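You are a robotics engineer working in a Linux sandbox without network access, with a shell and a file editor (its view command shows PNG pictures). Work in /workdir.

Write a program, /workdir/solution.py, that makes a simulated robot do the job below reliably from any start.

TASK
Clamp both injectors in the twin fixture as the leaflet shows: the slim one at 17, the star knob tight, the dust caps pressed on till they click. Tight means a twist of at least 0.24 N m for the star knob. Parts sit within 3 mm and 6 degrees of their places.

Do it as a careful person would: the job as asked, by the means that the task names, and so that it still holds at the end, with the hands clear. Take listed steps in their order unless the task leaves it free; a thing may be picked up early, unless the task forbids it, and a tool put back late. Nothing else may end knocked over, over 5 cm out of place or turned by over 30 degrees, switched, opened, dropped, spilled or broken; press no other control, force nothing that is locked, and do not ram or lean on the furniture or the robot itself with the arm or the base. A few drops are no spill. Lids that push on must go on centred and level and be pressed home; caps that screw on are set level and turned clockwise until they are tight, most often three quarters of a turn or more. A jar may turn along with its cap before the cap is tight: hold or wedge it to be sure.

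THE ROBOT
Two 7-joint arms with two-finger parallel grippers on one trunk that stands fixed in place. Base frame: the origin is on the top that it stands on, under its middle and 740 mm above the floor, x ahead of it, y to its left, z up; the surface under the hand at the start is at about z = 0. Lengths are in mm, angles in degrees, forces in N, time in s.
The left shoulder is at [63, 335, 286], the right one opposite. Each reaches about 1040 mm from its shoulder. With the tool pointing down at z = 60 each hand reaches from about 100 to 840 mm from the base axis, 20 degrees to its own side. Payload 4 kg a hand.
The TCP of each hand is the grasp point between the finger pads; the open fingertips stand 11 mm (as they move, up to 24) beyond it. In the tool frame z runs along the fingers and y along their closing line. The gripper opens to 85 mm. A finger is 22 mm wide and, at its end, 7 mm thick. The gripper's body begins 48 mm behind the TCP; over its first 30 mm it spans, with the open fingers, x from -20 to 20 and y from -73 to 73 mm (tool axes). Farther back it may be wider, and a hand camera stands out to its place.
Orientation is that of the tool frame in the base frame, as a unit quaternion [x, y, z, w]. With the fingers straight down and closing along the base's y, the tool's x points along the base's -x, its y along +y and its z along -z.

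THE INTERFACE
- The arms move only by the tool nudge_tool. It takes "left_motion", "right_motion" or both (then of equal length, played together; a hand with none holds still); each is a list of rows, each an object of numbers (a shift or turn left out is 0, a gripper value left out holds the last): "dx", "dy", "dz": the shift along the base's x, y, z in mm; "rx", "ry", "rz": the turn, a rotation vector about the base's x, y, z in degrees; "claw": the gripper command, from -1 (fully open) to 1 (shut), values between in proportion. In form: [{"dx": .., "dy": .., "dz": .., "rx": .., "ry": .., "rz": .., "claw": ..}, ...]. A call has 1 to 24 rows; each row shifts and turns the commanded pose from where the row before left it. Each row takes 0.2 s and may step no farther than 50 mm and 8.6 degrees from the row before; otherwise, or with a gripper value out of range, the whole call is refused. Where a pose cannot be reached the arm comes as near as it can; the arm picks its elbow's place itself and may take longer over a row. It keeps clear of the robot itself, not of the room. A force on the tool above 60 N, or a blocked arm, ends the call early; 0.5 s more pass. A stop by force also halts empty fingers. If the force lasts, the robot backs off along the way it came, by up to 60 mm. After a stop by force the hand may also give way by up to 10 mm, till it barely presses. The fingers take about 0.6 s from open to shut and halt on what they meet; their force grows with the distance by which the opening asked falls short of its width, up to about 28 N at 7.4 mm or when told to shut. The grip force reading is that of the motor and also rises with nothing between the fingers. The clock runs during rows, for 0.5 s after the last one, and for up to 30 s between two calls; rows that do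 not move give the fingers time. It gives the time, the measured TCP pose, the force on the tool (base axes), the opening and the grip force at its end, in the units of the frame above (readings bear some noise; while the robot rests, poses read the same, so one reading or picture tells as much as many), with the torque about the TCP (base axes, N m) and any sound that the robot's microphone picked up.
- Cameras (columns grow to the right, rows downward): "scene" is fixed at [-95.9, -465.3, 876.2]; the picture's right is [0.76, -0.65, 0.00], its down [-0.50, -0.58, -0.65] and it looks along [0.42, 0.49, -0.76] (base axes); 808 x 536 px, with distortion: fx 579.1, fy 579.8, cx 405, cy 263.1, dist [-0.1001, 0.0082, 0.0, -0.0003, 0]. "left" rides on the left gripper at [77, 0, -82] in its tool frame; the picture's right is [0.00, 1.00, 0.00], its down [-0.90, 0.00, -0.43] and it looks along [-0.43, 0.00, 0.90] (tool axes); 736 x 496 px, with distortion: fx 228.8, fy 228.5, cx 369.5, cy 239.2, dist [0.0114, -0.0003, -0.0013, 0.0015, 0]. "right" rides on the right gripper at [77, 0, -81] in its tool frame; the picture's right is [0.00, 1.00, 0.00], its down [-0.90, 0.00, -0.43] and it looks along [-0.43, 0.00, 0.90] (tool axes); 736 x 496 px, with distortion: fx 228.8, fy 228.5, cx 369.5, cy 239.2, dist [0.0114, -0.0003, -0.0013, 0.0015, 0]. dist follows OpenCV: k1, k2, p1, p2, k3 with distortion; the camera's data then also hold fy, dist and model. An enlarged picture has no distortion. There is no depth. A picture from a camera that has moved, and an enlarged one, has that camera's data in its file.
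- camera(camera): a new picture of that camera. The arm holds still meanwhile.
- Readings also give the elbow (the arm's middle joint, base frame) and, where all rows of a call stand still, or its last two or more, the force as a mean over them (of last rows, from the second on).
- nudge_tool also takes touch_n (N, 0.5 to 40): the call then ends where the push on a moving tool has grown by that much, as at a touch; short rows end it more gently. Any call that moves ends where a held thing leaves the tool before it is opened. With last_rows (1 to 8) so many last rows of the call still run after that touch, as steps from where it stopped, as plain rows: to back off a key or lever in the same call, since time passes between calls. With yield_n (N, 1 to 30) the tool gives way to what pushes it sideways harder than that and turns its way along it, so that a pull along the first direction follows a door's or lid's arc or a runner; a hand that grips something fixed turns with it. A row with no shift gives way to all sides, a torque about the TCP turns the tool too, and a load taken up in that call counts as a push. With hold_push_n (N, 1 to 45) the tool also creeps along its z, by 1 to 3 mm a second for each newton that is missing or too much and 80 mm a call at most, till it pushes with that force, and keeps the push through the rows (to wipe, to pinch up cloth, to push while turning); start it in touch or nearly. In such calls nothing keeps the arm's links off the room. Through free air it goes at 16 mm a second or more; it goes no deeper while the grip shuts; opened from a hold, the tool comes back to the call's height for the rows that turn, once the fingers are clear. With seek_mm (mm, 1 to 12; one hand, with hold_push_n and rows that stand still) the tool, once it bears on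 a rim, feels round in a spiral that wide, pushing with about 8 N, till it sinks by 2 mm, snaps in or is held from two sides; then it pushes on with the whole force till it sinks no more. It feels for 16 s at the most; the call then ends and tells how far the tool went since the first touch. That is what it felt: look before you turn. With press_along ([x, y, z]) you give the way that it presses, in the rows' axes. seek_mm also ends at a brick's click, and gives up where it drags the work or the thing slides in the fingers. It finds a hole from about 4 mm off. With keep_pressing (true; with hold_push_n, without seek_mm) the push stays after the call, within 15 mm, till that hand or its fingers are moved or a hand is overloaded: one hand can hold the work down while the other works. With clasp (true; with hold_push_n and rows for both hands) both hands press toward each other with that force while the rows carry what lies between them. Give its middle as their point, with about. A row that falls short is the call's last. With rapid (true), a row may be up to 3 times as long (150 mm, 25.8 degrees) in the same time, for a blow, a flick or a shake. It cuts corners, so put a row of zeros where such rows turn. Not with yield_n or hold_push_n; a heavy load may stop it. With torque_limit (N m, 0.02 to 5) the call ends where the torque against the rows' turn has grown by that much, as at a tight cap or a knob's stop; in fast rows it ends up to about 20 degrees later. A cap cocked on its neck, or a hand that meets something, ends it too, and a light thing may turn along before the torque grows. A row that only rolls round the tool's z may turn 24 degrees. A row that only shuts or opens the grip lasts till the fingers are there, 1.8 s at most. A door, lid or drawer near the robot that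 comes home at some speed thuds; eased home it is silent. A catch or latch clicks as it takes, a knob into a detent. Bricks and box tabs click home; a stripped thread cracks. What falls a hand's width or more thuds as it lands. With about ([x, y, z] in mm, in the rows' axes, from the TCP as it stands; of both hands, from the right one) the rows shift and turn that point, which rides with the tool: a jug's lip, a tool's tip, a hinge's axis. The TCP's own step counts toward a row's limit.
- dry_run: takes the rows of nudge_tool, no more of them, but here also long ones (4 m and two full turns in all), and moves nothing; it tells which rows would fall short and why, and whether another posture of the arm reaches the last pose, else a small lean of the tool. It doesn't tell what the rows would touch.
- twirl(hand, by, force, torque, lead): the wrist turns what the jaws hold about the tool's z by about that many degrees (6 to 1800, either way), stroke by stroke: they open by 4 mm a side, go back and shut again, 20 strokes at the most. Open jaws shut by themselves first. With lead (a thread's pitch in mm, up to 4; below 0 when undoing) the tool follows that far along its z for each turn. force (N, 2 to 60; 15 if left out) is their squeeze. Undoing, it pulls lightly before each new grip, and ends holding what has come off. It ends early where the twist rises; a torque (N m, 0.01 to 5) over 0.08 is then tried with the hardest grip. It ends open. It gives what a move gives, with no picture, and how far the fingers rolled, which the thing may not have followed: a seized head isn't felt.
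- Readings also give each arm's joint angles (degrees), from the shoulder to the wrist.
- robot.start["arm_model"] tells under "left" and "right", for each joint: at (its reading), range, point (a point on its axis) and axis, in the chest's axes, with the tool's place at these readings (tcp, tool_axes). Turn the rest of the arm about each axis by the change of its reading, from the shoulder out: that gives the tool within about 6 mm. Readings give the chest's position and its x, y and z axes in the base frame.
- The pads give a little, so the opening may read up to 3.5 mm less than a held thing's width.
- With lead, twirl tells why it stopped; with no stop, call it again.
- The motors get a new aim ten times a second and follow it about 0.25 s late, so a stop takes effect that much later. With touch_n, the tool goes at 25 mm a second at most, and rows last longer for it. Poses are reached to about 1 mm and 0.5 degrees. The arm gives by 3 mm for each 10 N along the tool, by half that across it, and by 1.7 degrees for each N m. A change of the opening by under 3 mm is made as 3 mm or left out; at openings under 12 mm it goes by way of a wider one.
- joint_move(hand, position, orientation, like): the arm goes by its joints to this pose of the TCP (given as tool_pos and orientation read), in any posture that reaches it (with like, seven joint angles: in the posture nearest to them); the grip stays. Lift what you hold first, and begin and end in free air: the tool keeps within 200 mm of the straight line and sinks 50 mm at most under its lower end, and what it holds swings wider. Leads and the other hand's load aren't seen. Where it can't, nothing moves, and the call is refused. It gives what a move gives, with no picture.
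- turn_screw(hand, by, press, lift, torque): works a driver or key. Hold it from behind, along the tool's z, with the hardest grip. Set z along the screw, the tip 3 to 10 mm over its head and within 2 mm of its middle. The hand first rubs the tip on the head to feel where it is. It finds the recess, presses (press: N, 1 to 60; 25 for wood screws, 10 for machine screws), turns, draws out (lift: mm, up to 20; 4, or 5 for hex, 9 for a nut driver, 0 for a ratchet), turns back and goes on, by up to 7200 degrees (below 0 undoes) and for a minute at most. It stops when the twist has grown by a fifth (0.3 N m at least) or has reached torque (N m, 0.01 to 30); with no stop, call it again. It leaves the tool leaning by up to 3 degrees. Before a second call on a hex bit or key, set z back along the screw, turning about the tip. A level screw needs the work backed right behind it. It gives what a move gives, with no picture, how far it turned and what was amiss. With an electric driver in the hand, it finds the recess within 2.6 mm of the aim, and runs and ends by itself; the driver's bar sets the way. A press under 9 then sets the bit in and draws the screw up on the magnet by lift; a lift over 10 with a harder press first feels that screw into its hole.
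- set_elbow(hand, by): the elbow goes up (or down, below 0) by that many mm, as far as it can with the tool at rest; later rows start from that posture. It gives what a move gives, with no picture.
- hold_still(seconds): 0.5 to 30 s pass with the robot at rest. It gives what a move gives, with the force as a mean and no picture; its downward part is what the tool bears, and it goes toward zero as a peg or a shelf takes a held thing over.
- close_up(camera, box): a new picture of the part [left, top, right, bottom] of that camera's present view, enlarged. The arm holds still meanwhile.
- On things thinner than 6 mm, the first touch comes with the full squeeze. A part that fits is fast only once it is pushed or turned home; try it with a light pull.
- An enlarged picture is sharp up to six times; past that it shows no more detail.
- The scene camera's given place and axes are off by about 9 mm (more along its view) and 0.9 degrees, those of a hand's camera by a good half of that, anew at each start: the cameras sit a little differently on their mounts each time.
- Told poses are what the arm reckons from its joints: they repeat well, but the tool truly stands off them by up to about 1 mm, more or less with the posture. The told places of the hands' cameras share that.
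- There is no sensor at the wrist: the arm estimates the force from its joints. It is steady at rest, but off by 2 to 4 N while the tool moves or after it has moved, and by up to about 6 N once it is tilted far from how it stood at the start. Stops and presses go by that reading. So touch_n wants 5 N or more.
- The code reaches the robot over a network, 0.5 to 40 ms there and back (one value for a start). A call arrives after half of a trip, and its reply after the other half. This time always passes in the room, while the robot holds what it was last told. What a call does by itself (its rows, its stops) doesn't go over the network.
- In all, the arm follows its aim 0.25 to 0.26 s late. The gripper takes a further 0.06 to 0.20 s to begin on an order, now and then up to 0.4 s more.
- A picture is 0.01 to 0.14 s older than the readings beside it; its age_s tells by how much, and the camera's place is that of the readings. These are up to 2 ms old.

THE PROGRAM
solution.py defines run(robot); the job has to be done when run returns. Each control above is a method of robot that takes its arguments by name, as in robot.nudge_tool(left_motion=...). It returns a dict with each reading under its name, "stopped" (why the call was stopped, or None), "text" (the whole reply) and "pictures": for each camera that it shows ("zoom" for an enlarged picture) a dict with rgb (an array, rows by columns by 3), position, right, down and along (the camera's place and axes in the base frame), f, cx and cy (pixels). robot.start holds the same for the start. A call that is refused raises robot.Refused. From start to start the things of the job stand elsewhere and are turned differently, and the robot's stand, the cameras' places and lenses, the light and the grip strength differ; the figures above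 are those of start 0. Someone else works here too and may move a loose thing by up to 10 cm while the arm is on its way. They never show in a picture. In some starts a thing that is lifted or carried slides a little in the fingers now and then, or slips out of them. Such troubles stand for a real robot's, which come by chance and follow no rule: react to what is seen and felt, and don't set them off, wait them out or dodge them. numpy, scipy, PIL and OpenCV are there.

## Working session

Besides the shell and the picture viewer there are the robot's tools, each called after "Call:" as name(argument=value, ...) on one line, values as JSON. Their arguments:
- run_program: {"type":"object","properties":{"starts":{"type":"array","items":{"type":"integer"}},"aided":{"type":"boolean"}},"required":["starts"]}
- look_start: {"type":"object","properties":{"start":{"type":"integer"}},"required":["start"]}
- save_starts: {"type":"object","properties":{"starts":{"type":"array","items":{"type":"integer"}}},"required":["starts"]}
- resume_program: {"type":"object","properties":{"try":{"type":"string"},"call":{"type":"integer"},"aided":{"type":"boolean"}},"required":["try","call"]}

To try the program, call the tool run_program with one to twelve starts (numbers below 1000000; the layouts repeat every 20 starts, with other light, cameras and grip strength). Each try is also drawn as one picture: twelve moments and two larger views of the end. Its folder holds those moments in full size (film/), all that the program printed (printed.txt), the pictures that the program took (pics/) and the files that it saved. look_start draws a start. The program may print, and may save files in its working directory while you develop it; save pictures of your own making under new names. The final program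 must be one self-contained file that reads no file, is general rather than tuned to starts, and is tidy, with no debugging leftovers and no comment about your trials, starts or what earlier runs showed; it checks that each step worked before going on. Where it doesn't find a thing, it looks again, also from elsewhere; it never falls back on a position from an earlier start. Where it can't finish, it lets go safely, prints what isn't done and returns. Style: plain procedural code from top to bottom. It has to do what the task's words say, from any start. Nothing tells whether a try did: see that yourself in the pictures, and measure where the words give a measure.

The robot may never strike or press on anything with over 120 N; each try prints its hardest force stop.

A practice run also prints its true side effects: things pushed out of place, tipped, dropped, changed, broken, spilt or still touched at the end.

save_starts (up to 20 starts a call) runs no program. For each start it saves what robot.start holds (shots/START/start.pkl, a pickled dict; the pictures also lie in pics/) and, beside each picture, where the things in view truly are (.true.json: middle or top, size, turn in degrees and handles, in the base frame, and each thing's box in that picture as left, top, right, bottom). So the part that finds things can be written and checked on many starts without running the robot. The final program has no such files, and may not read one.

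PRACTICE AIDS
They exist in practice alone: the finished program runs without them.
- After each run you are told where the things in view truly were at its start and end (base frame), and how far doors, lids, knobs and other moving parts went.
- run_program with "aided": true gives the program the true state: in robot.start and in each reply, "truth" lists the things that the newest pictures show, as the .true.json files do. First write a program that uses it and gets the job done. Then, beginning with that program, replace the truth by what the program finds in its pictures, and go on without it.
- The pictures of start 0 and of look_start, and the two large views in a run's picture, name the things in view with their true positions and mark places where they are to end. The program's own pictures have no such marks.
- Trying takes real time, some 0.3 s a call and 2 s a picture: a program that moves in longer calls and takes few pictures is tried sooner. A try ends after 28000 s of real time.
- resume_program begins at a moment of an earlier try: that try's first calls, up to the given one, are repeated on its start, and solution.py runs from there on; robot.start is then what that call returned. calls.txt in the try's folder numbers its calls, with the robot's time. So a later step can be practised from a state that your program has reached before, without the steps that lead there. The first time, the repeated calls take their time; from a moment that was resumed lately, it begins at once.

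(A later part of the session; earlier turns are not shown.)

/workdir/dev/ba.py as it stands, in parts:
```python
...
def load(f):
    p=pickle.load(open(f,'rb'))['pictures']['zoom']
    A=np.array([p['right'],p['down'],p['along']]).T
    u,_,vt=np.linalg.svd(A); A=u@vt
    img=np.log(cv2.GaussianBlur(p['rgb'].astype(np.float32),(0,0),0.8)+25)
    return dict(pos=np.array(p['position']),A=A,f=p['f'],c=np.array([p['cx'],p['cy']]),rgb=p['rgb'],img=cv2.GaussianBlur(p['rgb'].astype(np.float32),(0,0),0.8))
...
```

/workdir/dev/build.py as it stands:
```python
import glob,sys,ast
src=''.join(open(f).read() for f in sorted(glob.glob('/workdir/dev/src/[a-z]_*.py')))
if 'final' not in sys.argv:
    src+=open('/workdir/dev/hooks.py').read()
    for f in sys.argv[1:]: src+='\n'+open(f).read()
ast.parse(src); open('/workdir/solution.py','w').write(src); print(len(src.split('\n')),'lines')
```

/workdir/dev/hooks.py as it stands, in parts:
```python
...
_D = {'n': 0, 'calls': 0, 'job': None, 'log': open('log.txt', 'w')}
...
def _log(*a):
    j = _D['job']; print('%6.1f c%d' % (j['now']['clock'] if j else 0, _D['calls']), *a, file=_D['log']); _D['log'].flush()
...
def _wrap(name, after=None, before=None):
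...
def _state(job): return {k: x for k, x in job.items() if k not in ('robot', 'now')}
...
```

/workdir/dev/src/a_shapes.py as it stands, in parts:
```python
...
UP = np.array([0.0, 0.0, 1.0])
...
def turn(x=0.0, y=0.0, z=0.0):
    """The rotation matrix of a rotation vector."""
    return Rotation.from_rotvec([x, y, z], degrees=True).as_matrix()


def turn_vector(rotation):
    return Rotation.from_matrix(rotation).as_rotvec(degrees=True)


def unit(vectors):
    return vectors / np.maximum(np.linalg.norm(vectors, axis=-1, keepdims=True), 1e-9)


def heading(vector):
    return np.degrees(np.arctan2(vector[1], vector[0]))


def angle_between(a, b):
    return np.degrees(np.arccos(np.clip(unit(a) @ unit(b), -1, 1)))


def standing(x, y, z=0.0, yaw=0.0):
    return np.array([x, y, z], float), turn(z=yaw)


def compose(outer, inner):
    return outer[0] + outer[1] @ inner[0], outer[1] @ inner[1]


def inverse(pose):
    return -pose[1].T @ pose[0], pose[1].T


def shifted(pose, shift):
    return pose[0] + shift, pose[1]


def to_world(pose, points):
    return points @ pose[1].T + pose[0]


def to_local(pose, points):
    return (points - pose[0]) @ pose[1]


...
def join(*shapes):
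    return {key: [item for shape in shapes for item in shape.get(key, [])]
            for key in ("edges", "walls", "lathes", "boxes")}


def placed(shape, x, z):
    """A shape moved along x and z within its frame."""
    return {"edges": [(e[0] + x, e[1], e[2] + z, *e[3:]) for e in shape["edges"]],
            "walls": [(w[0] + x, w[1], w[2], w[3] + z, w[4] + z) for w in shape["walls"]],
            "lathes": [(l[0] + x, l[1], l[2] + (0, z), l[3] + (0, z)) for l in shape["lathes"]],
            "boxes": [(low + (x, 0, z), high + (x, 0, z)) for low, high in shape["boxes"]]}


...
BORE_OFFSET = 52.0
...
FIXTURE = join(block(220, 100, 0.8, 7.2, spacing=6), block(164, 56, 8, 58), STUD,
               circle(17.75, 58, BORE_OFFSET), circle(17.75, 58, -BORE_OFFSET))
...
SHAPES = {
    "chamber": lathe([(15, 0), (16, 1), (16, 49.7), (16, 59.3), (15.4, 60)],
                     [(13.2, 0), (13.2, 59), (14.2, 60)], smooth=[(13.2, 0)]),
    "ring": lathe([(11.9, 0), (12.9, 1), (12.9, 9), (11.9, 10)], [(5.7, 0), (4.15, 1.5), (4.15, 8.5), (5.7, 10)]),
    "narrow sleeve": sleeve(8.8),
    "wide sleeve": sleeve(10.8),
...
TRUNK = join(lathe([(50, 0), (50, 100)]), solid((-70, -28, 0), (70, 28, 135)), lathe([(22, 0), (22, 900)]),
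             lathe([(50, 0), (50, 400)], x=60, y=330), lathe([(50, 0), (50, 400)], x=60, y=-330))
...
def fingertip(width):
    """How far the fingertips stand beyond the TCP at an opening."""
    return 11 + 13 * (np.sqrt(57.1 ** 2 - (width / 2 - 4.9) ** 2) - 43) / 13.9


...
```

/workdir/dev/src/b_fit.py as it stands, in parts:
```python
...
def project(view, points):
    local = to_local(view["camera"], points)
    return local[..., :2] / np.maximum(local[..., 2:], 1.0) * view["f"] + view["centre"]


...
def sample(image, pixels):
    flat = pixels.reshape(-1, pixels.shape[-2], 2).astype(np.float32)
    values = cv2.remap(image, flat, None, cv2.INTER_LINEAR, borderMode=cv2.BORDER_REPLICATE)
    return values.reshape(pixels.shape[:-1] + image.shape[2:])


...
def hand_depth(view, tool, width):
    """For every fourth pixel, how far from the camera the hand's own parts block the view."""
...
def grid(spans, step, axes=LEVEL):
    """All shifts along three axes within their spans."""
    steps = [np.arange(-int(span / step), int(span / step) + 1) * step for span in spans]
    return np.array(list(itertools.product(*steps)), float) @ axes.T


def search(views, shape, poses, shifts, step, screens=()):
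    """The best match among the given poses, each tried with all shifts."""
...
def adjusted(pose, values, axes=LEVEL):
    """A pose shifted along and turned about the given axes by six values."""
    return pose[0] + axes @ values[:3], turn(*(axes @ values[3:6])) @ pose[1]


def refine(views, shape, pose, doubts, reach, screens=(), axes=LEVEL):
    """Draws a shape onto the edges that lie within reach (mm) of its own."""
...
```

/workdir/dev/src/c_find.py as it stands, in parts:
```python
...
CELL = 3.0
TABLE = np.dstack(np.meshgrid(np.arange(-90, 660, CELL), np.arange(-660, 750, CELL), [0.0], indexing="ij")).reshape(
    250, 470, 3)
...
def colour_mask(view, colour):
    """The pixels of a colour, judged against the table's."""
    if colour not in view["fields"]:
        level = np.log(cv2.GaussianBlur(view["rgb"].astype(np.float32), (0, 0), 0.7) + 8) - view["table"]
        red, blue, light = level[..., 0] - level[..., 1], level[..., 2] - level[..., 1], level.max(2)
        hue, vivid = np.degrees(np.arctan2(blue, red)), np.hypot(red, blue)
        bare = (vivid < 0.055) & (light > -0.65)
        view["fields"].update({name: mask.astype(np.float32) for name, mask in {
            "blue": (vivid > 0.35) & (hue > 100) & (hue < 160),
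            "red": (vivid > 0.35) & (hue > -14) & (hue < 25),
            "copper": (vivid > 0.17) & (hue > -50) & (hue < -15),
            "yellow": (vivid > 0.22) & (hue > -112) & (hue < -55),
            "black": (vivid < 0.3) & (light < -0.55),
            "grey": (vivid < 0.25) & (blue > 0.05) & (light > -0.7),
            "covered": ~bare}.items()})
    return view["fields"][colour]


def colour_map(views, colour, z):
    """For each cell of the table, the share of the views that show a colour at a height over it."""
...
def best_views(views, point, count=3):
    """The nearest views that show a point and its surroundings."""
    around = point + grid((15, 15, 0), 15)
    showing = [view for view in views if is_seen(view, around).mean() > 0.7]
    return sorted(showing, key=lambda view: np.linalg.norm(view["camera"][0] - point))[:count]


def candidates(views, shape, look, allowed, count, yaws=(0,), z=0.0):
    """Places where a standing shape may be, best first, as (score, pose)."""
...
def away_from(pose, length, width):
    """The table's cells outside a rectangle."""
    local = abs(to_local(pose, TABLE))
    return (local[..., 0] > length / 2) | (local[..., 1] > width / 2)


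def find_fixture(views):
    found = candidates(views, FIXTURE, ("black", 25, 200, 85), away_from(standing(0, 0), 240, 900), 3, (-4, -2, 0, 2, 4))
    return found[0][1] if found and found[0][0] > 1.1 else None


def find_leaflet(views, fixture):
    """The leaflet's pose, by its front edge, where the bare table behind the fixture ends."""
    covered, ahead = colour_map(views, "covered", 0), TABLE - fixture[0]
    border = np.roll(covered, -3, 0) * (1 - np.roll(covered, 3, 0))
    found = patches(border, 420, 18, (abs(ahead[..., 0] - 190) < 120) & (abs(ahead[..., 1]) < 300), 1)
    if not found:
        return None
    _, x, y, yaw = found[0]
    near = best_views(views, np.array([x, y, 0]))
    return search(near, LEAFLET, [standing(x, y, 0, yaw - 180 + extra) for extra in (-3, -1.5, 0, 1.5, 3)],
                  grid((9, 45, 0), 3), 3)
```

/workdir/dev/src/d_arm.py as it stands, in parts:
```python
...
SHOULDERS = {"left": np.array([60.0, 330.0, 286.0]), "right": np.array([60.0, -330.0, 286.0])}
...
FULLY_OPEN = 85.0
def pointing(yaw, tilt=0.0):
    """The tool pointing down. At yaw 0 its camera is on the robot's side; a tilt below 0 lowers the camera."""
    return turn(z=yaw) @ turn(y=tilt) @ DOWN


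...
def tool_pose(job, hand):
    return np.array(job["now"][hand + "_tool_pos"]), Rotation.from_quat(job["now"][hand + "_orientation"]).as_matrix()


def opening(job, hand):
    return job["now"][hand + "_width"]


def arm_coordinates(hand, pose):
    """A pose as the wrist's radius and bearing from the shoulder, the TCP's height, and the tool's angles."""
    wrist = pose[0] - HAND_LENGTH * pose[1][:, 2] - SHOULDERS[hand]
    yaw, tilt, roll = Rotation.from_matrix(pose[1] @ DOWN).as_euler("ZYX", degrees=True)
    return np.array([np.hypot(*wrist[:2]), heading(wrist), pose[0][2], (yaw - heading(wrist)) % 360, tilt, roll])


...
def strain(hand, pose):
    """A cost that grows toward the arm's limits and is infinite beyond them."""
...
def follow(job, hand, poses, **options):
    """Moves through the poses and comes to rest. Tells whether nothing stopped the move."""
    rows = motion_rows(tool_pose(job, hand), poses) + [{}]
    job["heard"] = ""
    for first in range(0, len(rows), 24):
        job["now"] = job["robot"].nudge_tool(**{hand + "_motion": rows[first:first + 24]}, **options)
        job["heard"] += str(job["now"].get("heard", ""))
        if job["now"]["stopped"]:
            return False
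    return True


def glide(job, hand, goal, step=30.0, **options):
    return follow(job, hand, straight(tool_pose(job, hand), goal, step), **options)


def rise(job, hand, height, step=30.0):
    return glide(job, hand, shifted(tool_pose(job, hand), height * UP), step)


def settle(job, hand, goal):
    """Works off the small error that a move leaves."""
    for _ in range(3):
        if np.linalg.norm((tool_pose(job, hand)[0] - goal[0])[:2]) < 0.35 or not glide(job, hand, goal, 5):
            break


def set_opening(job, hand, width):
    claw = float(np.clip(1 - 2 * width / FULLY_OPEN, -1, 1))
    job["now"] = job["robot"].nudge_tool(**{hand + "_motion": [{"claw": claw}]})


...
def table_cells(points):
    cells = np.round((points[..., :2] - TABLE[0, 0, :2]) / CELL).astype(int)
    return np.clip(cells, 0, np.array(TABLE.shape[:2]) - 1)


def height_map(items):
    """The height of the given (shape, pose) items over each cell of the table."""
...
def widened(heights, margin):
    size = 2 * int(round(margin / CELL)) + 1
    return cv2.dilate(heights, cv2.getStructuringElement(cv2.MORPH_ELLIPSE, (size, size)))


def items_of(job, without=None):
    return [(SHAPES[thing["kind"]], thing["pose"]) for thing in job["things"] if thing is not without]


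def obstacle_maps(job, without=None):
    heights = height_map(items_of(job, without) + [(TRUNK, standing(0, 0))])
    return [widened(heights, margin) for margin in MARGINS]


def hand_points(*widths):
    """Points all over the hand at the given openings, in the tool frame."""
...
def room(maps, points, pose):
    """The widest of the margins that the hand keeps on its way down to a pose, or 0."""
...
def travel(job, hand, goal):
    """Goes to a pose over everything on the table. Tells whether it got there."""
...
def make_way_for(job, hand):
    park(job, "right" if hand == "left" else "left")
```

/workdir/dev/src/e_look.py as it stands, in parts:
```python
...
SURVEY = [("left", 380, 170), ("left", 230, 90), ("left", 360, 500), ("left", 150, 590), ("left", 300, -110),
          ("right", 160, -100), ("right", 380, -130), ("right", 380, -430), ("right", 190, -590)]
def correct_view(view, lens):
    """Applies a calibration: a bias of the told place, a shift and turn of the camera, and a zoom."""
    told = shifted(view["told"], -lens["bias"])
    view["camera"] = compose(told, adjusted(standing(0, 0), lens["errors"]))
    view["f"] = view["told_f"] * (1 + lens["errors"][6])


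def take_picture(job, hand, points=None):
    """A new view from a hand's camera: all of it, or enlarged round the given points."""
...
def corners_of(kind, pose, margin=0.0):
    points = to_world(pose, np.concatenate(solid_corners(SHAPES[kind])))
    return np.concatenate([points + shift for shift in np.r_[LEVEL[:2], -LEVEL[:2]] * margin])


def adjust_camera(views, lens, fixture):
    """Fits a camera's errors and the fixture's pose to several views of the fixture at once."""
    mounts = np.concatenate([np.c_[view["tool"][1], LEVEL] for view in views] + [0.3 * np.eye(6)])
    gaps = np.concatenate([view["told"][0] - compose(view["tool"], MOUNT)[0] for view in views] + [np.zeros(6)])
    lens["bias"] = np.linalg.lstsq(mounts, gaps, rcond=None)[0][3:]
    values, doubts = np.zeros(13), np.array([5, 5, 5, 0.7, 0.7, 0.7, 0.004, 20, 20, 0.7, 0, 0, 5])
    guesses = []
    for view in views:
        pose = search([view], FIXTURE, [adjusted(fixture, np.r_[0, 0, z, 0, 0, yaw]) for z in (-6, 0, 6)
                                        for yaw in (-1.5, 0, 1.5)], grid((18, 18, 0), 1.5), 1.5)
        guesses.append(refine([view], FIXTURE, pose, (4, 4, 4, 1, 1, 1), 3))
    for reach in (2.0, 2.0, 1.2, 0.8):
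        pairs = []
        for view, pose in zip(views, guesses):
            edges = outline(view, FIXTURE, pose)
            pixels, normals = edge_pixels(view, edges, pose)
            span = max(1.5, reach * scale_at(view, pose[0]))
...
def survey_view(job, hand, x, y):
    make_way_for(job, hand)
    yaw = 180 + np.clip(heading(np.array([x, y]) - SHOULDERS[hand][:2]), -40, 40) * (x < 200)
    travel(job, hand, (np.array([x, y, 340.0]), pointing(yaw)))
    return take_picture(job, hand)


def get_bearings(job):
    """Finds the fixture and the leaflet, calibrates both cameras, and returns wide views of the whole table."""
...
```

Call:
run_program(starts=[40,56], aided=true)

```text
start 40: the program ran to its end; ended at 34 s after 13 calls; force stops 0; side effects: none; picture: runs/014_start40/film.png
truly, at the start (base frame, mm): spray chamber middle [438.0, -52.0, 30.0], turned -85.0 degrees; nozzle seat ring middle [200.0, 387.0, 5.0], turned 33.0 degrees; narrow clamping sleeve middle [171.0, -96.0, 16.0], turned 132.0 degrees; slim injector middle [301.0, 367.0, 64.0], turned -80.0 degrees; spray chamber middle [446.0, 49.0, 30.0], turned -136.0 degrees; nozzle seat ring middle [416.0, 148.0, 5.0], turned 167.0 degrees; wide clamping sleeve middle [235.0, -213.0, 16.0], turned -107.0 degrees; thick injector middle [313.0, 300.0, 64.0], turned -80.0 degrees; clamp bridge middle [462.0, -222.0, 18.0], turned -79.0 degrees; clamp washer middle [361.0, -135.0, 14.0], turned -87.0 degrees; inlet dust cap middle [293.0, -279.0, 8.0], turned -136.0 degrees; inlet dust cap middle [319.0, -210.0, 8.0], turned -126.0 degrees; star knob middle [378.0, -209.0, 15.0], turned 141.0 degrees; clamp rest middle [462.0, -222.0, 7.0], turned -79.0 degrees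; washer perch middle [361.0, -135.0, 6.0], turned -87.0 degrees; injector fixture leaflet middle [624.0, 45.0, 133.0], turned -89.0 degrees
truly, at the end (base frame, mm): spray chamber middle [438.0, -52.0, 30.0], turned -85.0 degrees; nozzle seat ring middle [200.0, 387.0, 5.0], turned 33.0 degrees; narrow clamping sleeve middle [171.0, -96.0, 16.0], turned 132.0 degrees; slim injector middle [301.0, 367.0, 64.0], turned -80.0 degrees; spray chamber middle [446.0, 49.0, 30.0], turned -136.0 degrees; nozzle seat ring middle [416.0, 148.0, 5.0], turned 167.0 degrees; wide clamping sleeve middle [235.0, -213.0, 16.0], turned -107.0 degrees; thick injector middle [313.0, 300.0, 64.0], turned -80.0 degrees; clamp bridge middle [462.0, -222.0, 18.0], turned -79.0 degrees; clamp washer middle [361.0, -135.0, 14.0], turned -87.0 degrees; inlet dust cap middle [293.0, -279.0, 8.0], turned -136.0 degrees; inlet dust cap middle [319.0, -210.0, 8.0], turned -126.0 degrees; star knob middle [378.0, -209.0, 15.0], turned 141.0 degrees; washer perch middle [361.0, -135.0, 6.0], turned -87.0 degrees; clamp rest middle [462.0, -222.0, 7.0], turned -79.0 degrees; spacer collar middle [275.0, -555.0, 5.0], turned -90.0 degrees
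bearings False

start 56: the program ran to its end; ended at 112 s after 49 calls; force stops 0; side effects: none; picture: runs/014_start56/film.png
truly, at the start (base frame, mm): spray chamber middle [326.0, 28.0, 30.0], turned -163.0 degrees; narrow clamping sleeve middle [374.0, 144.0, 16.0], turned -133.0 degrees; slim injector middle [228.0, 360.0, 64.0], turned -79.0 degrees; spray chamber middle [359.0, 267.0, 30.0], turned -152.0 degrees; nozzle seat ring middle [224.0, 515.0, 5.0], turned 137.0 degrees; wide clamping sleeve middle [328.0, -66.0, 16.0], turned -90.0 degrees; thick injector middle [241.0, 293.0, 64.0], turned -79.0 degrees; clamp bridge middle [389.0, -182.0, 18.0], turned -93.0 degrees; clamp washer middle [155.0, -49.0, 14.0], turned -68.0 degrees; inlet dust cap middle [54.0, -228.0, 8.0], turned 137.0 degrees; inlet dust cap middle [287.0, -288.0, 8.0], turned -107.0 degrees; star knob middle [196.0, -241.0, 15.0], turned -30.0 degrees; clamp rest middle [389.0, -182.0, 7.0], turned -93.0 degrees; injector fixture leaflet middle [528.0, 126.0, 133.0], turned -91.0 degrees; injector rack middle [234.0, 325.0, 26.0], turned -79.0 degrees
truly, at the end (base frame, mm): spray chamber middle [326.0, 28.0, 30.0], turned -163.0 degrees; narrow clamping sleeve middle [374.0, 144.0, 16.0], turned -133.0 degrees; slim injector middle [228.0, 360.0, 64.0], turned -79.0 degrees; spray chamber middle [359.0, 267.0, 30.0], turned -152.0 degrees; nozzle seat ring middle [224.0, 515.0, 5.0], turned 137.0 degrees; wide clamping sleeve middle [328.0, -66.0, 16.0], turned -90.0 degrees; thick injector middle [241.0, 293.0, 64.0], turned -79.0 degrees; clamp bridge middle [389.0, -182.0, 18.0], turned -93.0 degrees; clamp washer middle [155.0, -49.0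, 14.0], turned -68.0 degrees; inlet dust cap middle [54.0, -228.0, 8.0], turned 137.0 degrees; inlet dust cap middle [287.0, -288.0, 8.0], turned -107.0 degrees; star knob middle [196.0, -241.0, 15.0], turned -30.0 degrees; washer perch middle [155.0, -49.0, 6.0], turned -68.0 degrees; injector fixture leaflet middle [528.0, 126.0, 133.0], turned -91.0 degrees; injector rack middle [234.0, 325.0, 26.0], turned -79.0 degrees; clamp rest middle [389.0, -182.0, 7.0], turned -93.0 degrees
bearings True
```

```bash
cd /workdir && cat runs/014*/log.txt; ls runs/014_start40 | head -50 | tr '\n' ' '
```

```text
  33.6 c13 bearings None {}
  59.2 c26 calib left [6, 7, 8, 9, 10, 11] bias [-0.94  0.32 -0.27] err [  0.39   0.27 -13.56  -0.07   0.18  -0.57] -0.0028 (array([234.58,  95.43,  -0.07]), np.float64(90.2), [0.88, 0.86, 0.87, 0.88, 0.83, 0.84], [array([-0.01,  0.02]), array([ 0.06, -0.  ]), array([-0.07,  0.13]), array([ 0.04, -0.15]), array([0.05, 0.11]), array([-0.08, -0.16])])
 111.9 c49 calib right [16, 17, 18, 19, 20, 21] bias [-0.61  0.35 -0.06] err [-1.5  -1.69  5.01  0.54  0.47 -0.36] -0.0006 (array([235.3 ,  94.5 ,  -0.45]), np.float64(89.82), [0.84, 0.82, 0.79, 0.83, 0.89, 0.81], [array([ 0.16, -0.13]), array([0.06, 0.17]), array([-0.02,  0.22]), array([-0.04,  0.05]), array([-0.17, -0.  ]), array([ 0.01, -0.19])])
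 111.9 c49 bearings [1, 2, 3, 4, 5, 12, 13, 14, 15] {'left': 90, 'right': 90}
bearings.pkl calls.txt film film.png log.txt pics printed.txt solution.py v001.pkl v002.pkl v003.pkl v004.pkl v005.pkl 
```

```bash
cd /workdir && cat >> dev/vt.py <<'E'
def lv(d,n,lenses=None):
    d=d if '/' in d else glob.glob(f'/workdir/runs/{d}*')[0]
    v=pickle.load(open(f'{d}/v{n:03d}.pkl','rb')); v['log']=np.log(cv2.GaussianBlur(v['rgb'].astype(np.float32),(0,0),0.8)+25)
    if lenses: correct_view(v,lenses[v['hand']])
    v['depth']=hand_depth(v,v['tool'],v['width']); return v
E
python3 - <<'E'
exec(open('/workdir/dev/vt.py').read())
V=[lv('014_start40',n) for n in range(1,6)]
ok=away_from(standing(0, 0), 240, 900)
for W in [V]+[[v] for v in V]: print([(round(s,2),p[0][:2].round()) for s,p in candidates(W, FIXTURE, ("black", 25, 200, 85), ok, 2, (-4, -2, 0, 2, 4))])
E
cat > dev/src/f_parts.py <<'E'
# ---------------------------------------------------------------- the parts
# width: across the grip. grip: the fingertips' height over the part's foot. mouth: the foot's height where it
# first meets the fixture. seat: the foot's height when home. rim: a face that the fingertips meet before that.
# host: what it goes onto. look: colour, height, length and width of its patch in a wide view.

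PARTS = {
    "chamber": {"width": 32.0, "grip": 49, "mouth": 58, "seat": 14, "host": "fixture", "look": ("blue", 30, 32, 32)},
    "ring": {"width": 25.7, "grip": 4, "mouth": 74, "seat": 43, "rim": 74, "host": "chamber",
             "look": ("copper", 7, 26, 26)},
    "narrow sleeve": {"width": 34.8, "grip": 21, "mouth": 74, "seat": 54, "host": "chamber",
                      "look": ("red", 22, 35, 35)},
    "wide sleeve": {"width": 34.8, "grip": 21, "mouth": 74, "seat": 54, "host": "chamber",
                    "look": ("yellow", 22, 35, 35)},
    "slim injector": {"width": 13.7, "grip": 95, "mouth": 86, "seat": 35, "host": "narrow sleeve"},
    "thick injector": {"width": 13.7, "grip": 95, "mouth": 86, "seat": 35, "host": "wide sleeve"},
    "bridge": {"width": 28.0, "grip": 1.5, "mouth": 155, "seat": 123, "host": "fixture",
               "look": ("yellow", 21, 136, 28)},
    "washer": {"width": 25.2, "grip": -1, "mouth": 150, "seat": 133, "rim": 133, "host": "fixture",
               "look": ("grey", 7, 44, 38)},
    "knob": {"width": 34.1, "grip": 18, "mouth": 150, "seat": 137, "host": "fixture", "look": ("black", 24, 36, 36)},
    "cap": {"width": 18.6, "grip": 4, "mouth": 155, "seat": 141, "host": "injector", "look": ("yellow", 10, 19, 19)},
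}
AT_17, AT_21, AT_STUD = BORE_OFFSET, -BORE_OFFSET, 0.0
PLACE_NAMES = {AT_17: "at 17", AT_21: "at 21", AT_STUD: "on the stud"}
STEPS = [("chamber", AT_17), ("chamber", AT_21), ("ring", AT_17), ("ring", AT_21),
         ("narrow sleeve", AT_17), ("wide sleeve", AT_21), ("slim injector", AT_17), ("thick injector", AT_21),
         ("bridge", AT_STUD), ("washer", AT_STUD), ("knob", AT_STUD), ("cap", AT_17), ("cap", AT_21)]
HOLDERS = {
    "rack": {"parts": [("slim injector", 34, 4), ("thick injector", -34, 4)], "look": ("grey", 45, 124, 48),
             "yaws": [end + extra for end in (0, 180) for extra in (-6, -3, 0, 3, 6)]},
    "rest": {"parts": [("bridge", 0, 13)], "look": PARTS["bridge"]["look"], "yaws": (-6, -3, 0, 3, 6)},
    "perch": {"parts": [("washer", 0, 12)], "look": PARTS["washer"]["look"], "yaws": range(0, 180, 12)},
}
KNOB_YAWS = range(0, 51, 6)


def free_cells(job):
    """The cells of the table where nothing known stands."""
    taken = height_map([(SHAPES[thing["kind"]], thing["pose"]) for thing in job["things"]] + [(TRUNK, standing(0, 0))])
    free = widened(taken, 6) == 0
    for thing in job["things"]:
        if thing["kind"] == "leaflet":
            free &= away_from(compose(thing["pose"], standing(0, 200)), 460, 410) & (
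                to_local(thing["pose"], TABLE)[..., 1] < 150)
    return free


def brightness(views, pose):
    """How light the upper body of a standing injector looks."""
    spots = to_world(pose, np.outer(np.arange(56, 82, 2), UP))
    return np.mean([sample(view["log"], project(view, spots)).mean() for view in best_views(views, spots[0])])


def spot_things(job, views, wanted):
    """Adds the best match in the views for each wanted kind of holder or loose part to the known things."""
    found, free = [], free_cells(job)
    for kind in set(wanted):
        allowed = free.copy()
        for other, place in job["ruled out"]:
            if other == kind:
                allowed &= np.linalg.norm((TABLE - place)[..., :2], axis=2) > 20
        if kind in HOLDERS:
            holder = HOLDERS[kind]
            shape = join(SHAPES[kind], *[placed(SHAPES[part], x, z) for part, x, z in holder["parts"]])
            matches = candidates(views, shape, holder["look"], allowed, 7, holder["yaws"])
        else:
            matches = candidates(views, SHAPES[kind], PARTS[kind]["look"], allowed, 5, KNOB_YAWS if kind == "knob" else (0,))
        found += [(score + 0.3 * (kind in ("rest", "rack")), kind, pose) for score, pose in matches if score > 0.7]
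    wanted = list(wanted)
    for _, kind, pose in sorted(found, key=lambda entry: -entry[0]):
        if kind in wanted and free_cells(job)[tuple(table_cells(pose[0]))]:
            wanted.remove(kind)
            if kind == "rack" and np.less(*[brightness(views, compose(pose, standing(x, 0, 4))) for x in (34, -34)]):
                pose = compose(pose, standing(0, 0, 0, 180))
            job["things"].append({"kind": kind, "pose": pose})
            for part, x, z in HOLDERS.get(kind, {}).get("parts", []):
                job["things"].append({"kind": part, "pose": compose(pose, standing(x, 0, z)), "holder": kind})
    return wanted


E
cat > dev/src/g_work.py <<'E'
# ---------------------------------------------------------------- planning a grip

HOVER = 60.0
SPARE_OPENING = 16.0
TOUCH = 7.0


def seat_pose(job, hand, kind, place):
    return compose(job["fixture"][hand], standing(place, 0, PARTS[kind]["seat"]))


def grip_pose(kind, pose, yaw, tilt):
    """The tool's pose for holding a standing part."""
    part = PARTS[kind]
    if kind == "bridge":
        yaw += (heading(pose[1][:, 0]) - yaw + 90) % 180 - 90
    axes, tip = pointing(yaw, tilt), fingertip(part["width"])
    position = to_world(pose, (part["grip"] + 10) * UP) - axes[:, 2] * (tip - 10)
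    lowest = position[2] + axes[2, 2] * tip - 11 * abs(axes[2, 0])
    return position + max(0.0, 2.5 - lowest) * UP, axes


def grip_choices(job, hand, thing, pose, tilt, maps, slack=0.0):
    """The ways to hold a part at a pose, best first, as (cost, yaw, the tool's pose)."""
    kind, width = thing["kind"], PARTS[thing["kind"]]["width"]
    points, choices = hand_points(width, width + SPARE_OPENING), []
    yaws = heading(pose[1][:, 0]) + np.arange(0, 360, 180 if kind == "bridge" else 10)
    for yaw in yaws:
        tool = grip_pose(kind, pose, yaw, tilt)
        cost = max(strain(hand, tool), strain(hand, shifted(tool, (HOVER + 40) * UP)))
        margin = room(maps, points, shifted(tool, slack * UP)) if cost < np.inf else 0
        if margin:
            choices.append((cost + 60 / margin, yaw, tool))
    return sorted(choices, key=lambda choice: choice[0])


def lowest_pose(job, hand, kind, place):
    """Where a part is when the fingers let it go."""
    part = PARTS[kind]
    return shifted(seat_pose(job, hand, kind, place), max(0, part.get("rim", 0) - part["grip"] - part["seat"]) * UP)


def free_spots(job, near):
    """Bare places on the table, nearest first, where a hand can take a part from straight above."""
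    clear = ndimage.distance_transform_edt(free_cells(job) & job["bare"]) * CELL
    spots = TABLE[::8, ::8][clear[::8, ::8] > 45]
    spots = [spot for spot in spots
             if any(300 < np.linalg.norm((spot - shoulder)[:2]) < 620 for shoulder in SHOULDERS.values())]
    return sorted(spots, key=lambda spot: np.linalg.norm(spot - near) - 2 * min(clear[tuple(table_cells(spot))], 90))


def plan_carry(job, thing, place):
    """Chooses a hand, its grip, and where it goes: into the seat, or else to a spot for a better grip."""
    kind, maps, plans = thing["kind"], obstacle_maps(job, thing), []
    for hand, tilt in itertools.product(SHOULDERS, (0, -10, -17, -23, -29)):
        ends = []
        picks = grip_choices(job, hand, thing, thing["pose"], tilt, maps)
        if picks and (tilt == 0 or kind not in ("ring", "knob", "bridge")):
            pose = lowest_pose(job, hand, kind, place)
            ends = [(end, None) for end in grip_choices(job, hand, thing, pose, tilt, maps, 3.0 * ("rim" in PARTS[kind]))[:1]]
        if picks and not ends and "injector" not in kind:
            for spot in free_spots(job, thing["pose"][0])[:12]:
                ends += [((cost + 40, yaw, tool), spot) for cost, yaw, tool
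                         in grip_choices(job, hand, thing, standing(*spot[:2]), tilt, maps)[:1]]
                if ends:
                    break
        for (cost, yaw, tool), (end, spot) in itertools.product(picks[:1] + picks[3:4], ends):
            plans.append({"cost": cost + end[0] + 0.7 * abs(tilt) + 3 * (hand in job["parked"]), "hand": hand,
                          "yaw": yaw, "tilt": tilt, "pick": tool, "end": end[2], "spot": spot})
    for plan in sorted(plans, key=lambda plan: plan["cost"]):
        make_way_for(job, plan["hand"])
        if can_visit(job, plan["hand"], [plan["pick"], plan["end"]]):
            return plan
    return None


# ---------------------------------------------------------------- measuring a part from close by

def screens_for(job, thing):
    return [item for item in items_of(job, thing) if np.linalg.norm((item[1][0] - thing["pose"][0])[:2]) < 150]


def measure_standing(job, hand, thing, span):
    """Looks closely for a standing part within span of where it should be, and keeps its pose if it is there."""
    kind, pose = thing["kind"], thing["pose"]
    view = take_picture(job, hand, corners_of(kind, pose, span + 4))
    shape, screens = SHAPES[kind], screens_for(job, thing)
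    yaws = {"knob": KNOB_YAWS, "bridge": (-4, -2, 0, 2, 4)}.get(kind, (0,))
    pose = search([view], shape, [adjusted(pose, np.r_[0, 0, 0, 0, 0, yaw]) for yaw in yaws],
                  grid((span, span, 0), 0.8), 0.8, screens)
    lean = 1.0 if "injector" in kind else 0.0
    pose = refine([view], shape, pose, (2, 2, 0.7, lean, lean, 3 * (len(yaws) > 1)), 0.9, screens)
    if agreement([view], shape, pose, screens)[0] < 0.42:
        return False
    thing["pose"] = pose
    return True


def measure_held(view, thing):
    """Finds how a part lies in the fingers, where it may have slid or swung. Tells whether it is there."""
    kind, tool = thing["kind"], view["tool"]
    shape, poses = SHAPES[kind], []
    pivot = (fingertip(PARTS[kind]["width"]) - 8) * UP
    for swing in (0, -4, 4, -8, 8, -13, 13, -19, 19):
        poses.append(compose(tool, compose((pivot - turn(y=swing) @ pivot, turn(y=swing)), thing["in_hand"])))
    pose = search([view], shape, poses, grid((6.4, 0.8, 8), 0.8, tool[1]), 0.8)
    spin = 2.0 if kind == "knob" else 0.7 if kind == "bridge" else 0.0
    pose = refine([view], shape, pose, (2, 1, 2, 0.5, 2, spin), 0.9, axes=tool[1])
    if agreement([view], shape, pose)[0] < 0.38:
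        return False
    thing["in_hand"] = compose(inverse(tool), pose)
    return True


def measure_target(job, view, thing, place):
    """The seat's pose, corrected by what the view shows of the part or the fixture that it lies on."""
    hand, host = view["hand"], PARTS[thing["kind"]]["host"]
    if host == "injector":
        host = "slim injector" if place == AT_17 else "thick injector"
    guess = job["fixture"][hand] if host == "fixture" else seat_pose(job, hand, host, place)
    screens = [(SHAPES[other["kind"]], other["pose"]) for other in job["things"]
               if other["kind"] != host and (other.get("seated") or other["kind"] == "fixture")]
    screens.append((SHAPES[thing["kind"]], compose(view["tool"], thing["in_hand"])))
    pose = search([view], SHAPES[host], [guess], grid((1.5, 1.5, 0), 0.5), 0.5, screens)
    pose = refine([view], SHAPES[host], pose, (0.7, 0.7, 0, 0, 0, 0), 0.7, screens)
    score, count = agreement([view], SHAPES[host], pose, screens)
    return shifted(seat_pose(job, hand, thing["kind"], place), (pose[0] - guess[0]) * (score > 0.4 and count > 30))


def is_seated(job, hand, thing, place):
    """Looks whether a part that was let go sits in its seat."""
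    kind, seat = thing["kind"], seat_pose(job, hand, thing["kind"], place)
    thing["pose"] = seat
    view = take_picture(job, hand, corners_of(kind, seat, 6))
    shape, screens = SHAPES[kind], screens_for(job, thing)
    poses = [adjusted(seat, np.r_[0, 0, 0, 0, 0, yaw]) for yaw in (KNOB_YAWS if kind == "knob" else (0,))]
    pose = search([view], shape, poses, grid((1, 1, 6), 0.5), 0.5, screens)
    pose = refine([view], shape, pose, (0.5, 0.5, 2, 1, 1, 3 * (kind in ("knob", "bridge"))), 0.7, screens)
    return agreement([view], shape, pose, screens)[0] > 0.35 and abs(pose[0][2] - seat[0][2]) < 2.5


# ---------------------------------------------------------------- handling a part

def is_holding(job, hand):
    return job["held"] is not None and abs(opening(job, hand) - PARTS[job["held"]["kind"]]["width"]) < 3


def forget(job, thing):
    job["things"] = [other for other in job["things"] if other is not thing]
    job["last seen"] = thing["pose"][0]


def let_go(job, hand, height):
    thing = job["held"]
    set_opening(job, hand, PARTS[thing["kind"]]["width"] + 10)
    job["held"] = None
    rise(job, hand, height, 20)


def pick_up(job, plan, thing):
    """Takes a standing part as planned. Forgets it if it isn't there any more."""
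    hand, kind = plan["hand"], thing["kind"]
    set_opening(job, hand, PARTS[kind]["width"] + SPARE_OPENING)
    if not travel(job, hand, shifted(plan["pick"], HOVER * UP)):
        return False
    expected = thing["pose"][0]
    if not measure_standing(job, hand, thing, 12):
        forget(job, thing)
        return False
    if np.linalg.norm(thing["pose"][0] - expected) > 7:
        return False
    goal = grip_pose(kind, thing["pose"], plan["yaw"], plan["tilt"])
    glide(job, hand, shifted(goal, (HOVER - 10) * UP))
    if not (glide(job, hand, goal, 5, touch_n=9) and measure_standing(job, hand, thing, 4)):
        rise(job, hand, HOVER)
        return False
    settle(job, hand, grip_pose(kind, thing["pose"], plan["yaw"], plan["tilt"]))
    set_opening(job, hand, 0)
    job["held"] = thing
    thing["in_hand"] = compose(inverse(tool_pose(job, hand)), thing["pose"])
    if not is_holding(job, hand):
        let_go(job, hand, HOVER)
        return False
    return rise(job, hand, 56 if "injector" in kind else 15, 8) and is_holding(job, hand)


def carrying_pose(job, hand, thing, target, height):
    """The tool's pose, turned as little as can be, that holds the part upright over a target at a height."""
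    tool = tool_pose(job, hand)
    axes = compose(tool, thing["in_hand"])[1]
    lean = np.cross(axes[:, 2], UP)
    righting = turn(*(unit(lean) * angle_between(axes[:, 2], UP)))
    if thing["kind"] == "bridge":
        righting = turn(z=(heading(target[1][:, 0]) - heading(axes[:, 0]) + 90) % 180 - 90) @ righting
    return np.r_[target[0][:2], height] - righting @ tool[1] @ thing["in_hand"][0], righting @ tool[1]


def foot_height(job, hand, thing):
    return compose(tool_pose(job, hand), thing["in_hand"])[0][2]


def set_down(job, plan, thing):
    """Stands the held part on a free spot of the table."""
    hand, spot = plan["hand"], standing(*plan["spot"][:2])
    if not travel(job, hand, shifted(plan["end"], 30 * UP)):
        return
    measure_held(take_picture(job, hand, corners_of(thing["kind"], compose(tool_pose(job, hand), thing["in_hand"]), 10)),
                 thing)
    glide(job, hand, carrying_pose(job, hand, thing, spot, 10), 10)
    glide(job, hand, carrying_pose(job, hand, thing, spot, -4), 3, touch_n=TOUCH)
    axes = compose(tool_pose(job, hand), thing["in_hand"])[1]
    thing["pose"] = standing(*spot[0][:2], 0, heading(axes[:, 0]))
    let_go(job, hand, HOVER)


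def line_up(job, hand, thing, place):
    """Measures the held part and its seat, and returns the seat's pose once the part hangs straight over it."""
    kind = thing["kind"]
    for _ in range(3):
        over = compose(tool_pose(job, hand), thing["in_hand"])
        mouth = shifted(over, (PARTS[kind]["mouth"] - over[0][2] - corners_of(kind, standing(0, 0))[:, 2].max()) * UP)
        rim = corners_of(kind, mouth, 10)
        view = take_picture(job, hand, np.r_[corners_of(kind, over, 8), rim[rim[:, 2] > rim[:, 2].max() - 20]])
        if not measure_held(view, thing):
            return None
        target = measure_target(job, view, thing, place)
        goal, tool = carrying_pose(job, hand, thing, target, over[0][2]), tool_pose(job, hand)
        if np.linalg.norm(turn_vector(goal[1] @ tool[1].T)) < 2.5 and np.linalg.norm((goal[0] - tool[0])[:2]) < 4:
            return target
        if not glide(job, hand, goal, 10):
            return None
    return None


def lower_into_seat(job, hand, thing, place):
    """Lowers the held part until it touches, and tells whether that is at the height of its seat."""
    kind, part = thing["kind"], PARTS[thing["kind"]]
    for attempt in range(3):
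        target = line_up(job, hand, thing, place)
        if target is None:
            return False
        tool = carrying_pose(job, hand, thing, target, 0)
        tips = to_world(tool, fingertip(part["width"]) * UP)[2] - 11 * abs(tool[1][2, 0])
        home = target[0][2] + (9 if kind == "knob" else max(0, part.get("rim", 0) - tips - part["seat"]))
        glide(job, hand, shifted(tool, (part["mouth"] + 10) * UP), 10)
        glide(job, hand, shifted(tool, (part["mouth"] + 4) * UP), 5)
        settle(job, hand, shifted(tool, (part["mouth"] + 4) * UP))
        for push in (TOUCH, 14.0):
            glide(job, hand, shifted(tool, (home - 4) * UP), 3, touch_n=push)
            if not is_holding(job, hand):
                return False
            if foot_height(job, hand, thing) < home + (3.0 if kind == "cap" else 1.6):
                return True
        glide(job, hand, shifted(tool, (part["mouth"] + 30) * UP), 8)
    return False


def press_cap(job, hand):
    """Pushes the held cap on until it clicks."""
    for _ in range(4):
        if job["heard"]:
            return True
        glide(job, hand, shifted(tool_pose(job, hand), -5 * UP), 1, touch_n=16)
    return bool(job["heard"])


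def tighten_knob(job, hand):
    """Turns the knob down its thread until the twist is well over what counts as tight."""
    for _ in range(6):
        job["now"] = job["robot"].twirl(hand=hand, by=720, force=15, torque=0.4, lead=1.5)
        if "torque asked" in job["now"]["text"]:
            return True
    return False


def fit_part(job, plan, thing, place):
    """Carries the held part to its seat, puts it in, and checks it there."""
    hand, kind, part = plan["hand"], thing["kind"], PARTS[thing["kind"]]
    depth = part["mouth"] + 30 - lowest_pose(job, hand, kind, place)[0][2]
    if not (travel(job, hand, shifted(plan["end"], depth * UP)) and lower_into_seat(job, hand, thing, place)):
        return False
    done = press_cap(job, hand) if kind == "cap" else tighten_knob(job, hand) if kind == "knob" else True
    let_go(job, hand, 50)
    thing["seated"] = done and is_seated(job, hand, thing, place)
    return thing["seated"]


def loose_part(job, kind):
    return next((thing for thing in job["things"] if thing["kind"] == kind and not thing.get("seated")), None)


def look_again(job, kind, hand):
    """Looks for a part round where it was last seen, then over the whole table."""
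    x, y = job["last seen"][:2]
    goal = (np.array([x, y, 270.0]), tool_pose(job, hand)[1])
    set_opening(job, hand, FULLY_OPEN)
    travel(job, hand, goal)
    if kind in PARTS and "look" in PARTS[kind] and spot_things(job, [take_picture(job, hand)], [kind]):
        spot_things(job, [survey_view(job, *stop) for stop in SURVEY], [kind])


def do_step(job, kind, place):
    hand = "left"
    for _ in range(8):
        if loose_part(job, kind) is None:
            look_again(job, kind, hand)
        thing = loose_part(job, kind)
        plan = thing and plan_carry(job, thing, place)
        if not plan:
            return False
        hand = plan["hand"]
        if pick_up(job, plan, thing):
            if plan["spot"] is not None:
                set_down(job, plan, thing)
            elif fit_part(job, plan, thing, place):
                return True
            elif not job["held"]:
                return False
        if job["held"]:
            if is_holding(job, hand):
                return False
            job["held"] = None
            thing["pose"] = tool_pose(job, hand)
            forget(job, thing)
    return False


E
cat > dev/src/z_run.py <<'E'
def new_job(robot):
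    lenses = {hand: {"f": picture["f"], "centre": np.array([picture["cx"], picture["cy"]]),
                     "size": np.array(picture["rgb"].shape[1::-1]), "bias": np.zeros(3), "errors": np.zeros(7)}
              for hand, picture in robot.start["pictures"].items() if hand in SHOULDERS}
    return {"robot": robot, "now": robot.start, "lenses": lenses, "fixture": {}, "things": [], "held": None,
            "parked": set(), "heard": "", "ruled out": []}


def take_stock(job, views):
    """Maps the table from the wide views."""
    fixture = job["fixture"]["left"]
    job["things"] = [{"kind": kind, "pose": pose}
                     for kind, pose in (("fixture", fixture), ("leaflet", find_leaflet(views, fixture))) if pose]
    job["bare"] = ndimage.binary_closing(colour_map(views, "covered", 0) < 0.3) & (colour_map(views, "bare", 0) > 0.3)
    job["last seen"] = fixture[0]
    spot_things(job, views, [*HOLDERS, *[kind for kind, _ in STEPS[:6] + STEPS[10:]]])


def run(robot):
    job = new_job(robot)
    views = get_bearings(job)
    left = list(STEPS)
    if views:
        take_stock(job, views)
        while left and do_step(job, *left[0]):
            left.pop(0)
    print("Not done:", left)
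E
python3 - <<'E'
s=open('/workdir/dev/src/c_find.py').read()
a=s.index('def find_fixture'); b=s.index('def find_leaflet')
s=s[:a]+'''def find_fixture(views):
    for view in views:
        for score, pose in candidates([view], FIXTURE, ("black", 25, 200, 85), TABLE[..., 0] > 120, 2, (-4, -2, 0, 2, 4)):
            if score > 1.2:
                return pose
    return None


'''+s[b:]
s=s.replace('''            "covered": ~bare}''','''            "bare": bare, "covered": ~bare}''')
open('/workdir/dev/src/c_find.py','w').write(s)
s=open('/workdir/dev/src/e_look.py').read()
s=s.replace("np.array([5, 5, 5, 0.7,","np.array([5, 5, 9, 0.7,").replace("for z in (-6, 0, 6)","for z in (-12, -6, 0, 6, 12)")
open('/workdir/dev/src/e_look.py','w').write(s)
s=open('/workdir/dev/src/d_arm.py').read()
s=s.replace('''job["heard"] += str(job["now"].get("heard", ""))''','''job["heard"] += job["now"]["text"].partition("heard:")[2].partition("\\n")[0]''')
open('/workdir/dev/src/d_arm.py','w').write(s)
E
cat >> dev/hooks.py <<'E'
_NAME={'spray chamber':'chamber','nozzle seat ring':'ring','narrow clamping sleeve':'narrow sleeve','wide clamping sleeve':'wide sleeve','slim injector':'slim injector','thick injector':'thick injector','clamp bridge':'bridge','clamp washer':'washer','inlet dust cap':'cap','star knob':'knob'}
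_H={'chamber':60,'ring':10,'narrow sleeve':32,'wide sleeve':32,'slim injector':120,'thick injector':120,'bridge':10,'washer':4,'cap':16,'knob':30}
def _tr(kind, pose):
    c = to_world(pose, _H.get(kind, 0) / 2 * UP); T = _D.get('truth') or []
    T = T.get('things', []) if isinstance(T, dict) else T
    T = [t for t in T if _NAME.get(t['name']) == kind]
    if not T: return 'T-'
    t = min(T, key=lambda t: np.linalg.norm(c - t['centre']))
    return 'Terr %s tilt %s' % ((c - t['centre']).round(1), t.get('tilt'))
_agreement = agreement
def agreement(views, shape, pose, screens=()):
    r = _agreement(views, shape, pose, screens); _D['agree'] = (round(float(r[0]), 2), r[1]); _D['pose'] = pose
    by = _sys._getframe(1).f_code.co_name
    if by.startswith(('measure', 'is_', 'find_fallen', 'examine')):
        kind = next((k for k, s in SHAPES.items() if s is shape), '?'); _D.setdefault('fits', []).append((views[0]['n'], by, kind, pose, _D['agree'], [(next((k for k, s in SHAPES.items() if s is a), None), b) for a, b in screens]))
        _pk.dump(_D['fits'], open('fits.pkl', 'wb'))
    return r
def _lean(pose): return round(float(angle_between(pose[1][:, 2], UP)), 1)
def _ms(r, job, hand, thing, span): _log('  standing v%d' % _D['n'], thing['kind'], r, _D['agree'], _D['pose'][0], _tr(thing['kind'], _D['pose']), 'vs tool', to_local(tool_pose(job, hand), _D['pose'][0])[:2])
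_wrap('measure_standing', _ms)
def _mh0(view, thing): _D['ih'] = thing['in_hand']
def _mh(r, view, thing):
    ih = compose(inverse(view['tool']), _D['pose']); c = _H[thing['kind']] / 2 * UP
    _log('  held v%d' % view['n'], r, _D['agree'], 'slid', to_world(ih, c) - to_world(_D['ih'], c), 'rot', turn_vector(ih[1] @ _D['ih'][1].T), _tr(thing['kind'], _D['pose']), 'w', view['width'])
_wrap('measure_held', _mh, _mh0)
def _mt(r, job, view, thing, place): _log('  target', _D['agree'], (r[0] - seat_pose(job, view['hand'], thing['kind'], place)[0])[:2])
_wrap('measure_target', _mt)
def _is(r, job, hand, thing, place): _log('  seated v%d' % _D['n'], r, _D['agree'], _D['pose'][0] - seat_pose(job, hand, thing['kind'], place)[0], _lean(_D['pose']), _tr(thing['kind'], _D['pose']))
_wrap('is_seated', _is)
def _pl(r, job, thing, place): _log(' plan', r and (r['hand'], 'cost', round(float(r['cost'])), 'pick', arm_coordinates(r['hand'], r['pick']).round().astype(int).tolist(), 'end', arm_coordinates(r['hand'], r['end']).round().astype(int).tolist(), r['spot']))
_wrap('plan_carry', _pl)
def _pu(r, job, plan, thing): _log(' pick', r, 'w', opening(job, plan['hand']), job['now'][plan['hand'] + '_grasp_force'], np.round(job['now'][plan['hand'] + '_joint angles']).astype(int).tolist())
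_wrap('pick_up', _pu)
def _gl(r, job, hand, goal, step=30, **o):
    if o and job['held']: _log('  push', o, r, 'foot', round(foot_height(job, hand, job['held']), 1), 'xy', (tool_pose(job, hand)[0] - goal[0])[:2], 'F', job['now'][hand + '_contact_force'], 'w', opening(job, hand))
_wrap('glide', _gl)
def _st0(job, kind, place):
    _log('STEP', kind, place, 'real %d' % (_time.time() - _D['t0'])); _pk.dump((_state(job), kind, place), open('state_c%d.pkl' % _D['calls'], 'wb'))
def _st(r, job, kind, place):
    if not r: _log('STEP FAILED', kind, place)
_wrap('do_step', _st, _st0)
def _sp(r, job, views, wanted): _log('spot', [v['n'] for v in views], 'missing', r, [(t['kind'], t['pose'][0][:2].round().astype(int).tolist()) for t in job['things'] if len(wanted) > 1 or t['kind'] in wanted])
_wrap('spot_things', _sp)
E
python3 dev/build.py; cat > dev/t7.py <<'E'
exec(open('/workdir/dev/vt.py').read())
d=glob.glob('/workdir/runs/'+sys.argv[1]+'*')[0]
job=pickle.load(open(d+'/bearings.pkl','rb')); job['ruled out']=[]
V=[lv(d,n,job['lenses']) for n in (1,2,3,4,5,12,13,14,15)]
t0=time.time(); take_stock(job,V); print(time.time()-t0)
for t in job['things']: print(t['kind'],t['pose'][0],round(heading(t['pose'][1][:,0])))
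can_visit=lambda *a:True; make_way_for=lambda *a:None
for kind,place in STEPS:
    t0=time.time(); th=loose_part(job,kind); p=plan_carry(job,th,place)
    print(kind,p and (p['hand'],round(p['cost']),arm_coordinates(p['hand'],p['pick']).round(),arm_coordinates(p['hand'],p['end']).round(),p['spot']),round(time.time()-t0,1))
    th['seated']=True; th['pose']=seat_pose(job,'left',kind,place)
E
python3 dev/t7.py 014_start56
```

```text
[(np.float64(1.0), array([337.,  43.])), (np.float64(0.49), array([542., -74.]))]
[(np.float64(1.52), array([341.,  48.])), (np.float64(0.49), array([542., -74.]))]
[(np.float64(0.29), array([313.,  48.]))]
[(np.float64(1.49), array([342.,  56.])), (np.float64(0.62), array([337., -52.]))]
[(np.float64(0.88), array([335., 109.])), (np.float64(0.68), array([337.,  52.]))]
[(np.float64(1.38), array([338.,  34.])), (np.float64(0.33), array([349., 139.]))]
1393 lines
7.284281492233276
fixture [234.58  95.43  -0.07] 90
leaflet [432. 126.   0.] -90
rest [ 389.37 -182.4     0.  ] 87
bridge [ 389.37 -182.4    13.  ] 87
narrow sleeve [373.2  144.69   0.  ] 0
cap [ 287.45 -287.66    0.  ] 0
wide sleeve [328.13 -65.83   0.  ] 0
ring [ -9.5  257.61   0.  ] 0
chamber [327.08  29.42   0.  ] 0
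ring [224.36 514.5    0.  ] 0
cap [  53.35 -228.68    0.  ] 0
chamber [359.6  268.79   0.  ] 0
perch [155.82 -48.66   0.  ] 110
washer [155.82 -48.66  12.  ] 110
rack [234.14 326.09   0.  ] 101
slim injector [227.38 359.41   4.  ] 101
thick injector [240.91 292.77   4.  ] 101
knob [ 197.57 -240.34    0.  ] 48
chamber ('right', 21, array([448.,  53.,  72.,  57.,   0.,   0.]), array([508.,  70.,  86., 200.,   0.,   0.]), None) 0.3
chamber ('left', 25, array([306., -12.,  72., 172.,   0.,   0.]), array([336., -59.,  86., 149.,   0.,   0.]), None) 0.3
ring ('right', 68, array([563., 102.,  28., 298., -10.,   0.]), array([456.,  99.,  28., 301., -10.,   0.]), array([ 30., 156.,   0.])) 0.3
ring ('left', 28, array([247.,  48.,  28., 122.,   0.,   0.]), array([336., -59.,  98., 149.,   0.,   0.]), None) 0.3
narrow sleeve ('left', 21, array([364., -31.,  44.,  61.,   0.,   0.]), array([252., -46.,  98., 137.,   0.,   0.]), None) 0.5
wide sleeve ('right', 23, array([376.,  45.,  44.,  55.,   0.,   0.]), array([412.,  65.,  97., 195.,   0.,   0.]), None) 0.5
slim injector ('left', 26, array([223.,  15., 123., 196., -10.,   0.]), array([218., -57., 154.,  57., -10.,   0.]), None) 0.2
thick injector ('left', 25, array([232., -20., 123., 151., -10.,   0.]), array([304., -50., 154., 301., -10.,   0.]), None) 0.2
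bridge ('right', 23, array([361.,  24.,  38.,  63.,   0.,   0.]), array([459.,  68., 148., 202.,   0.,   0.]), None) 0.1
washer ('right', 46, array([266.,  81.,  34., 299., -10.,   0.]), array([441.,  74., 156., 285., -10.,   0.]), None) 0.3
knob ('left', 21, array([587., -76.,  41., 134.,   0.,   0.]), array([292., -53., 178., 144.,   0.,   0.]), None) 0.4
cap ('right', 61, array([271.,   1.,  28., 139., -10.,   0.]), array([274., -17.,  28.,  57., -10.,   0.]), array([ 366., -372.,    0.])) 0.5
cap ('left', 74, array([491., -98.,  29.,  48., -17.,  -0.]), array([407., -81.,  29., 301., -17.,   0.]), array([  54., -132.,    0.])) 0.3
```

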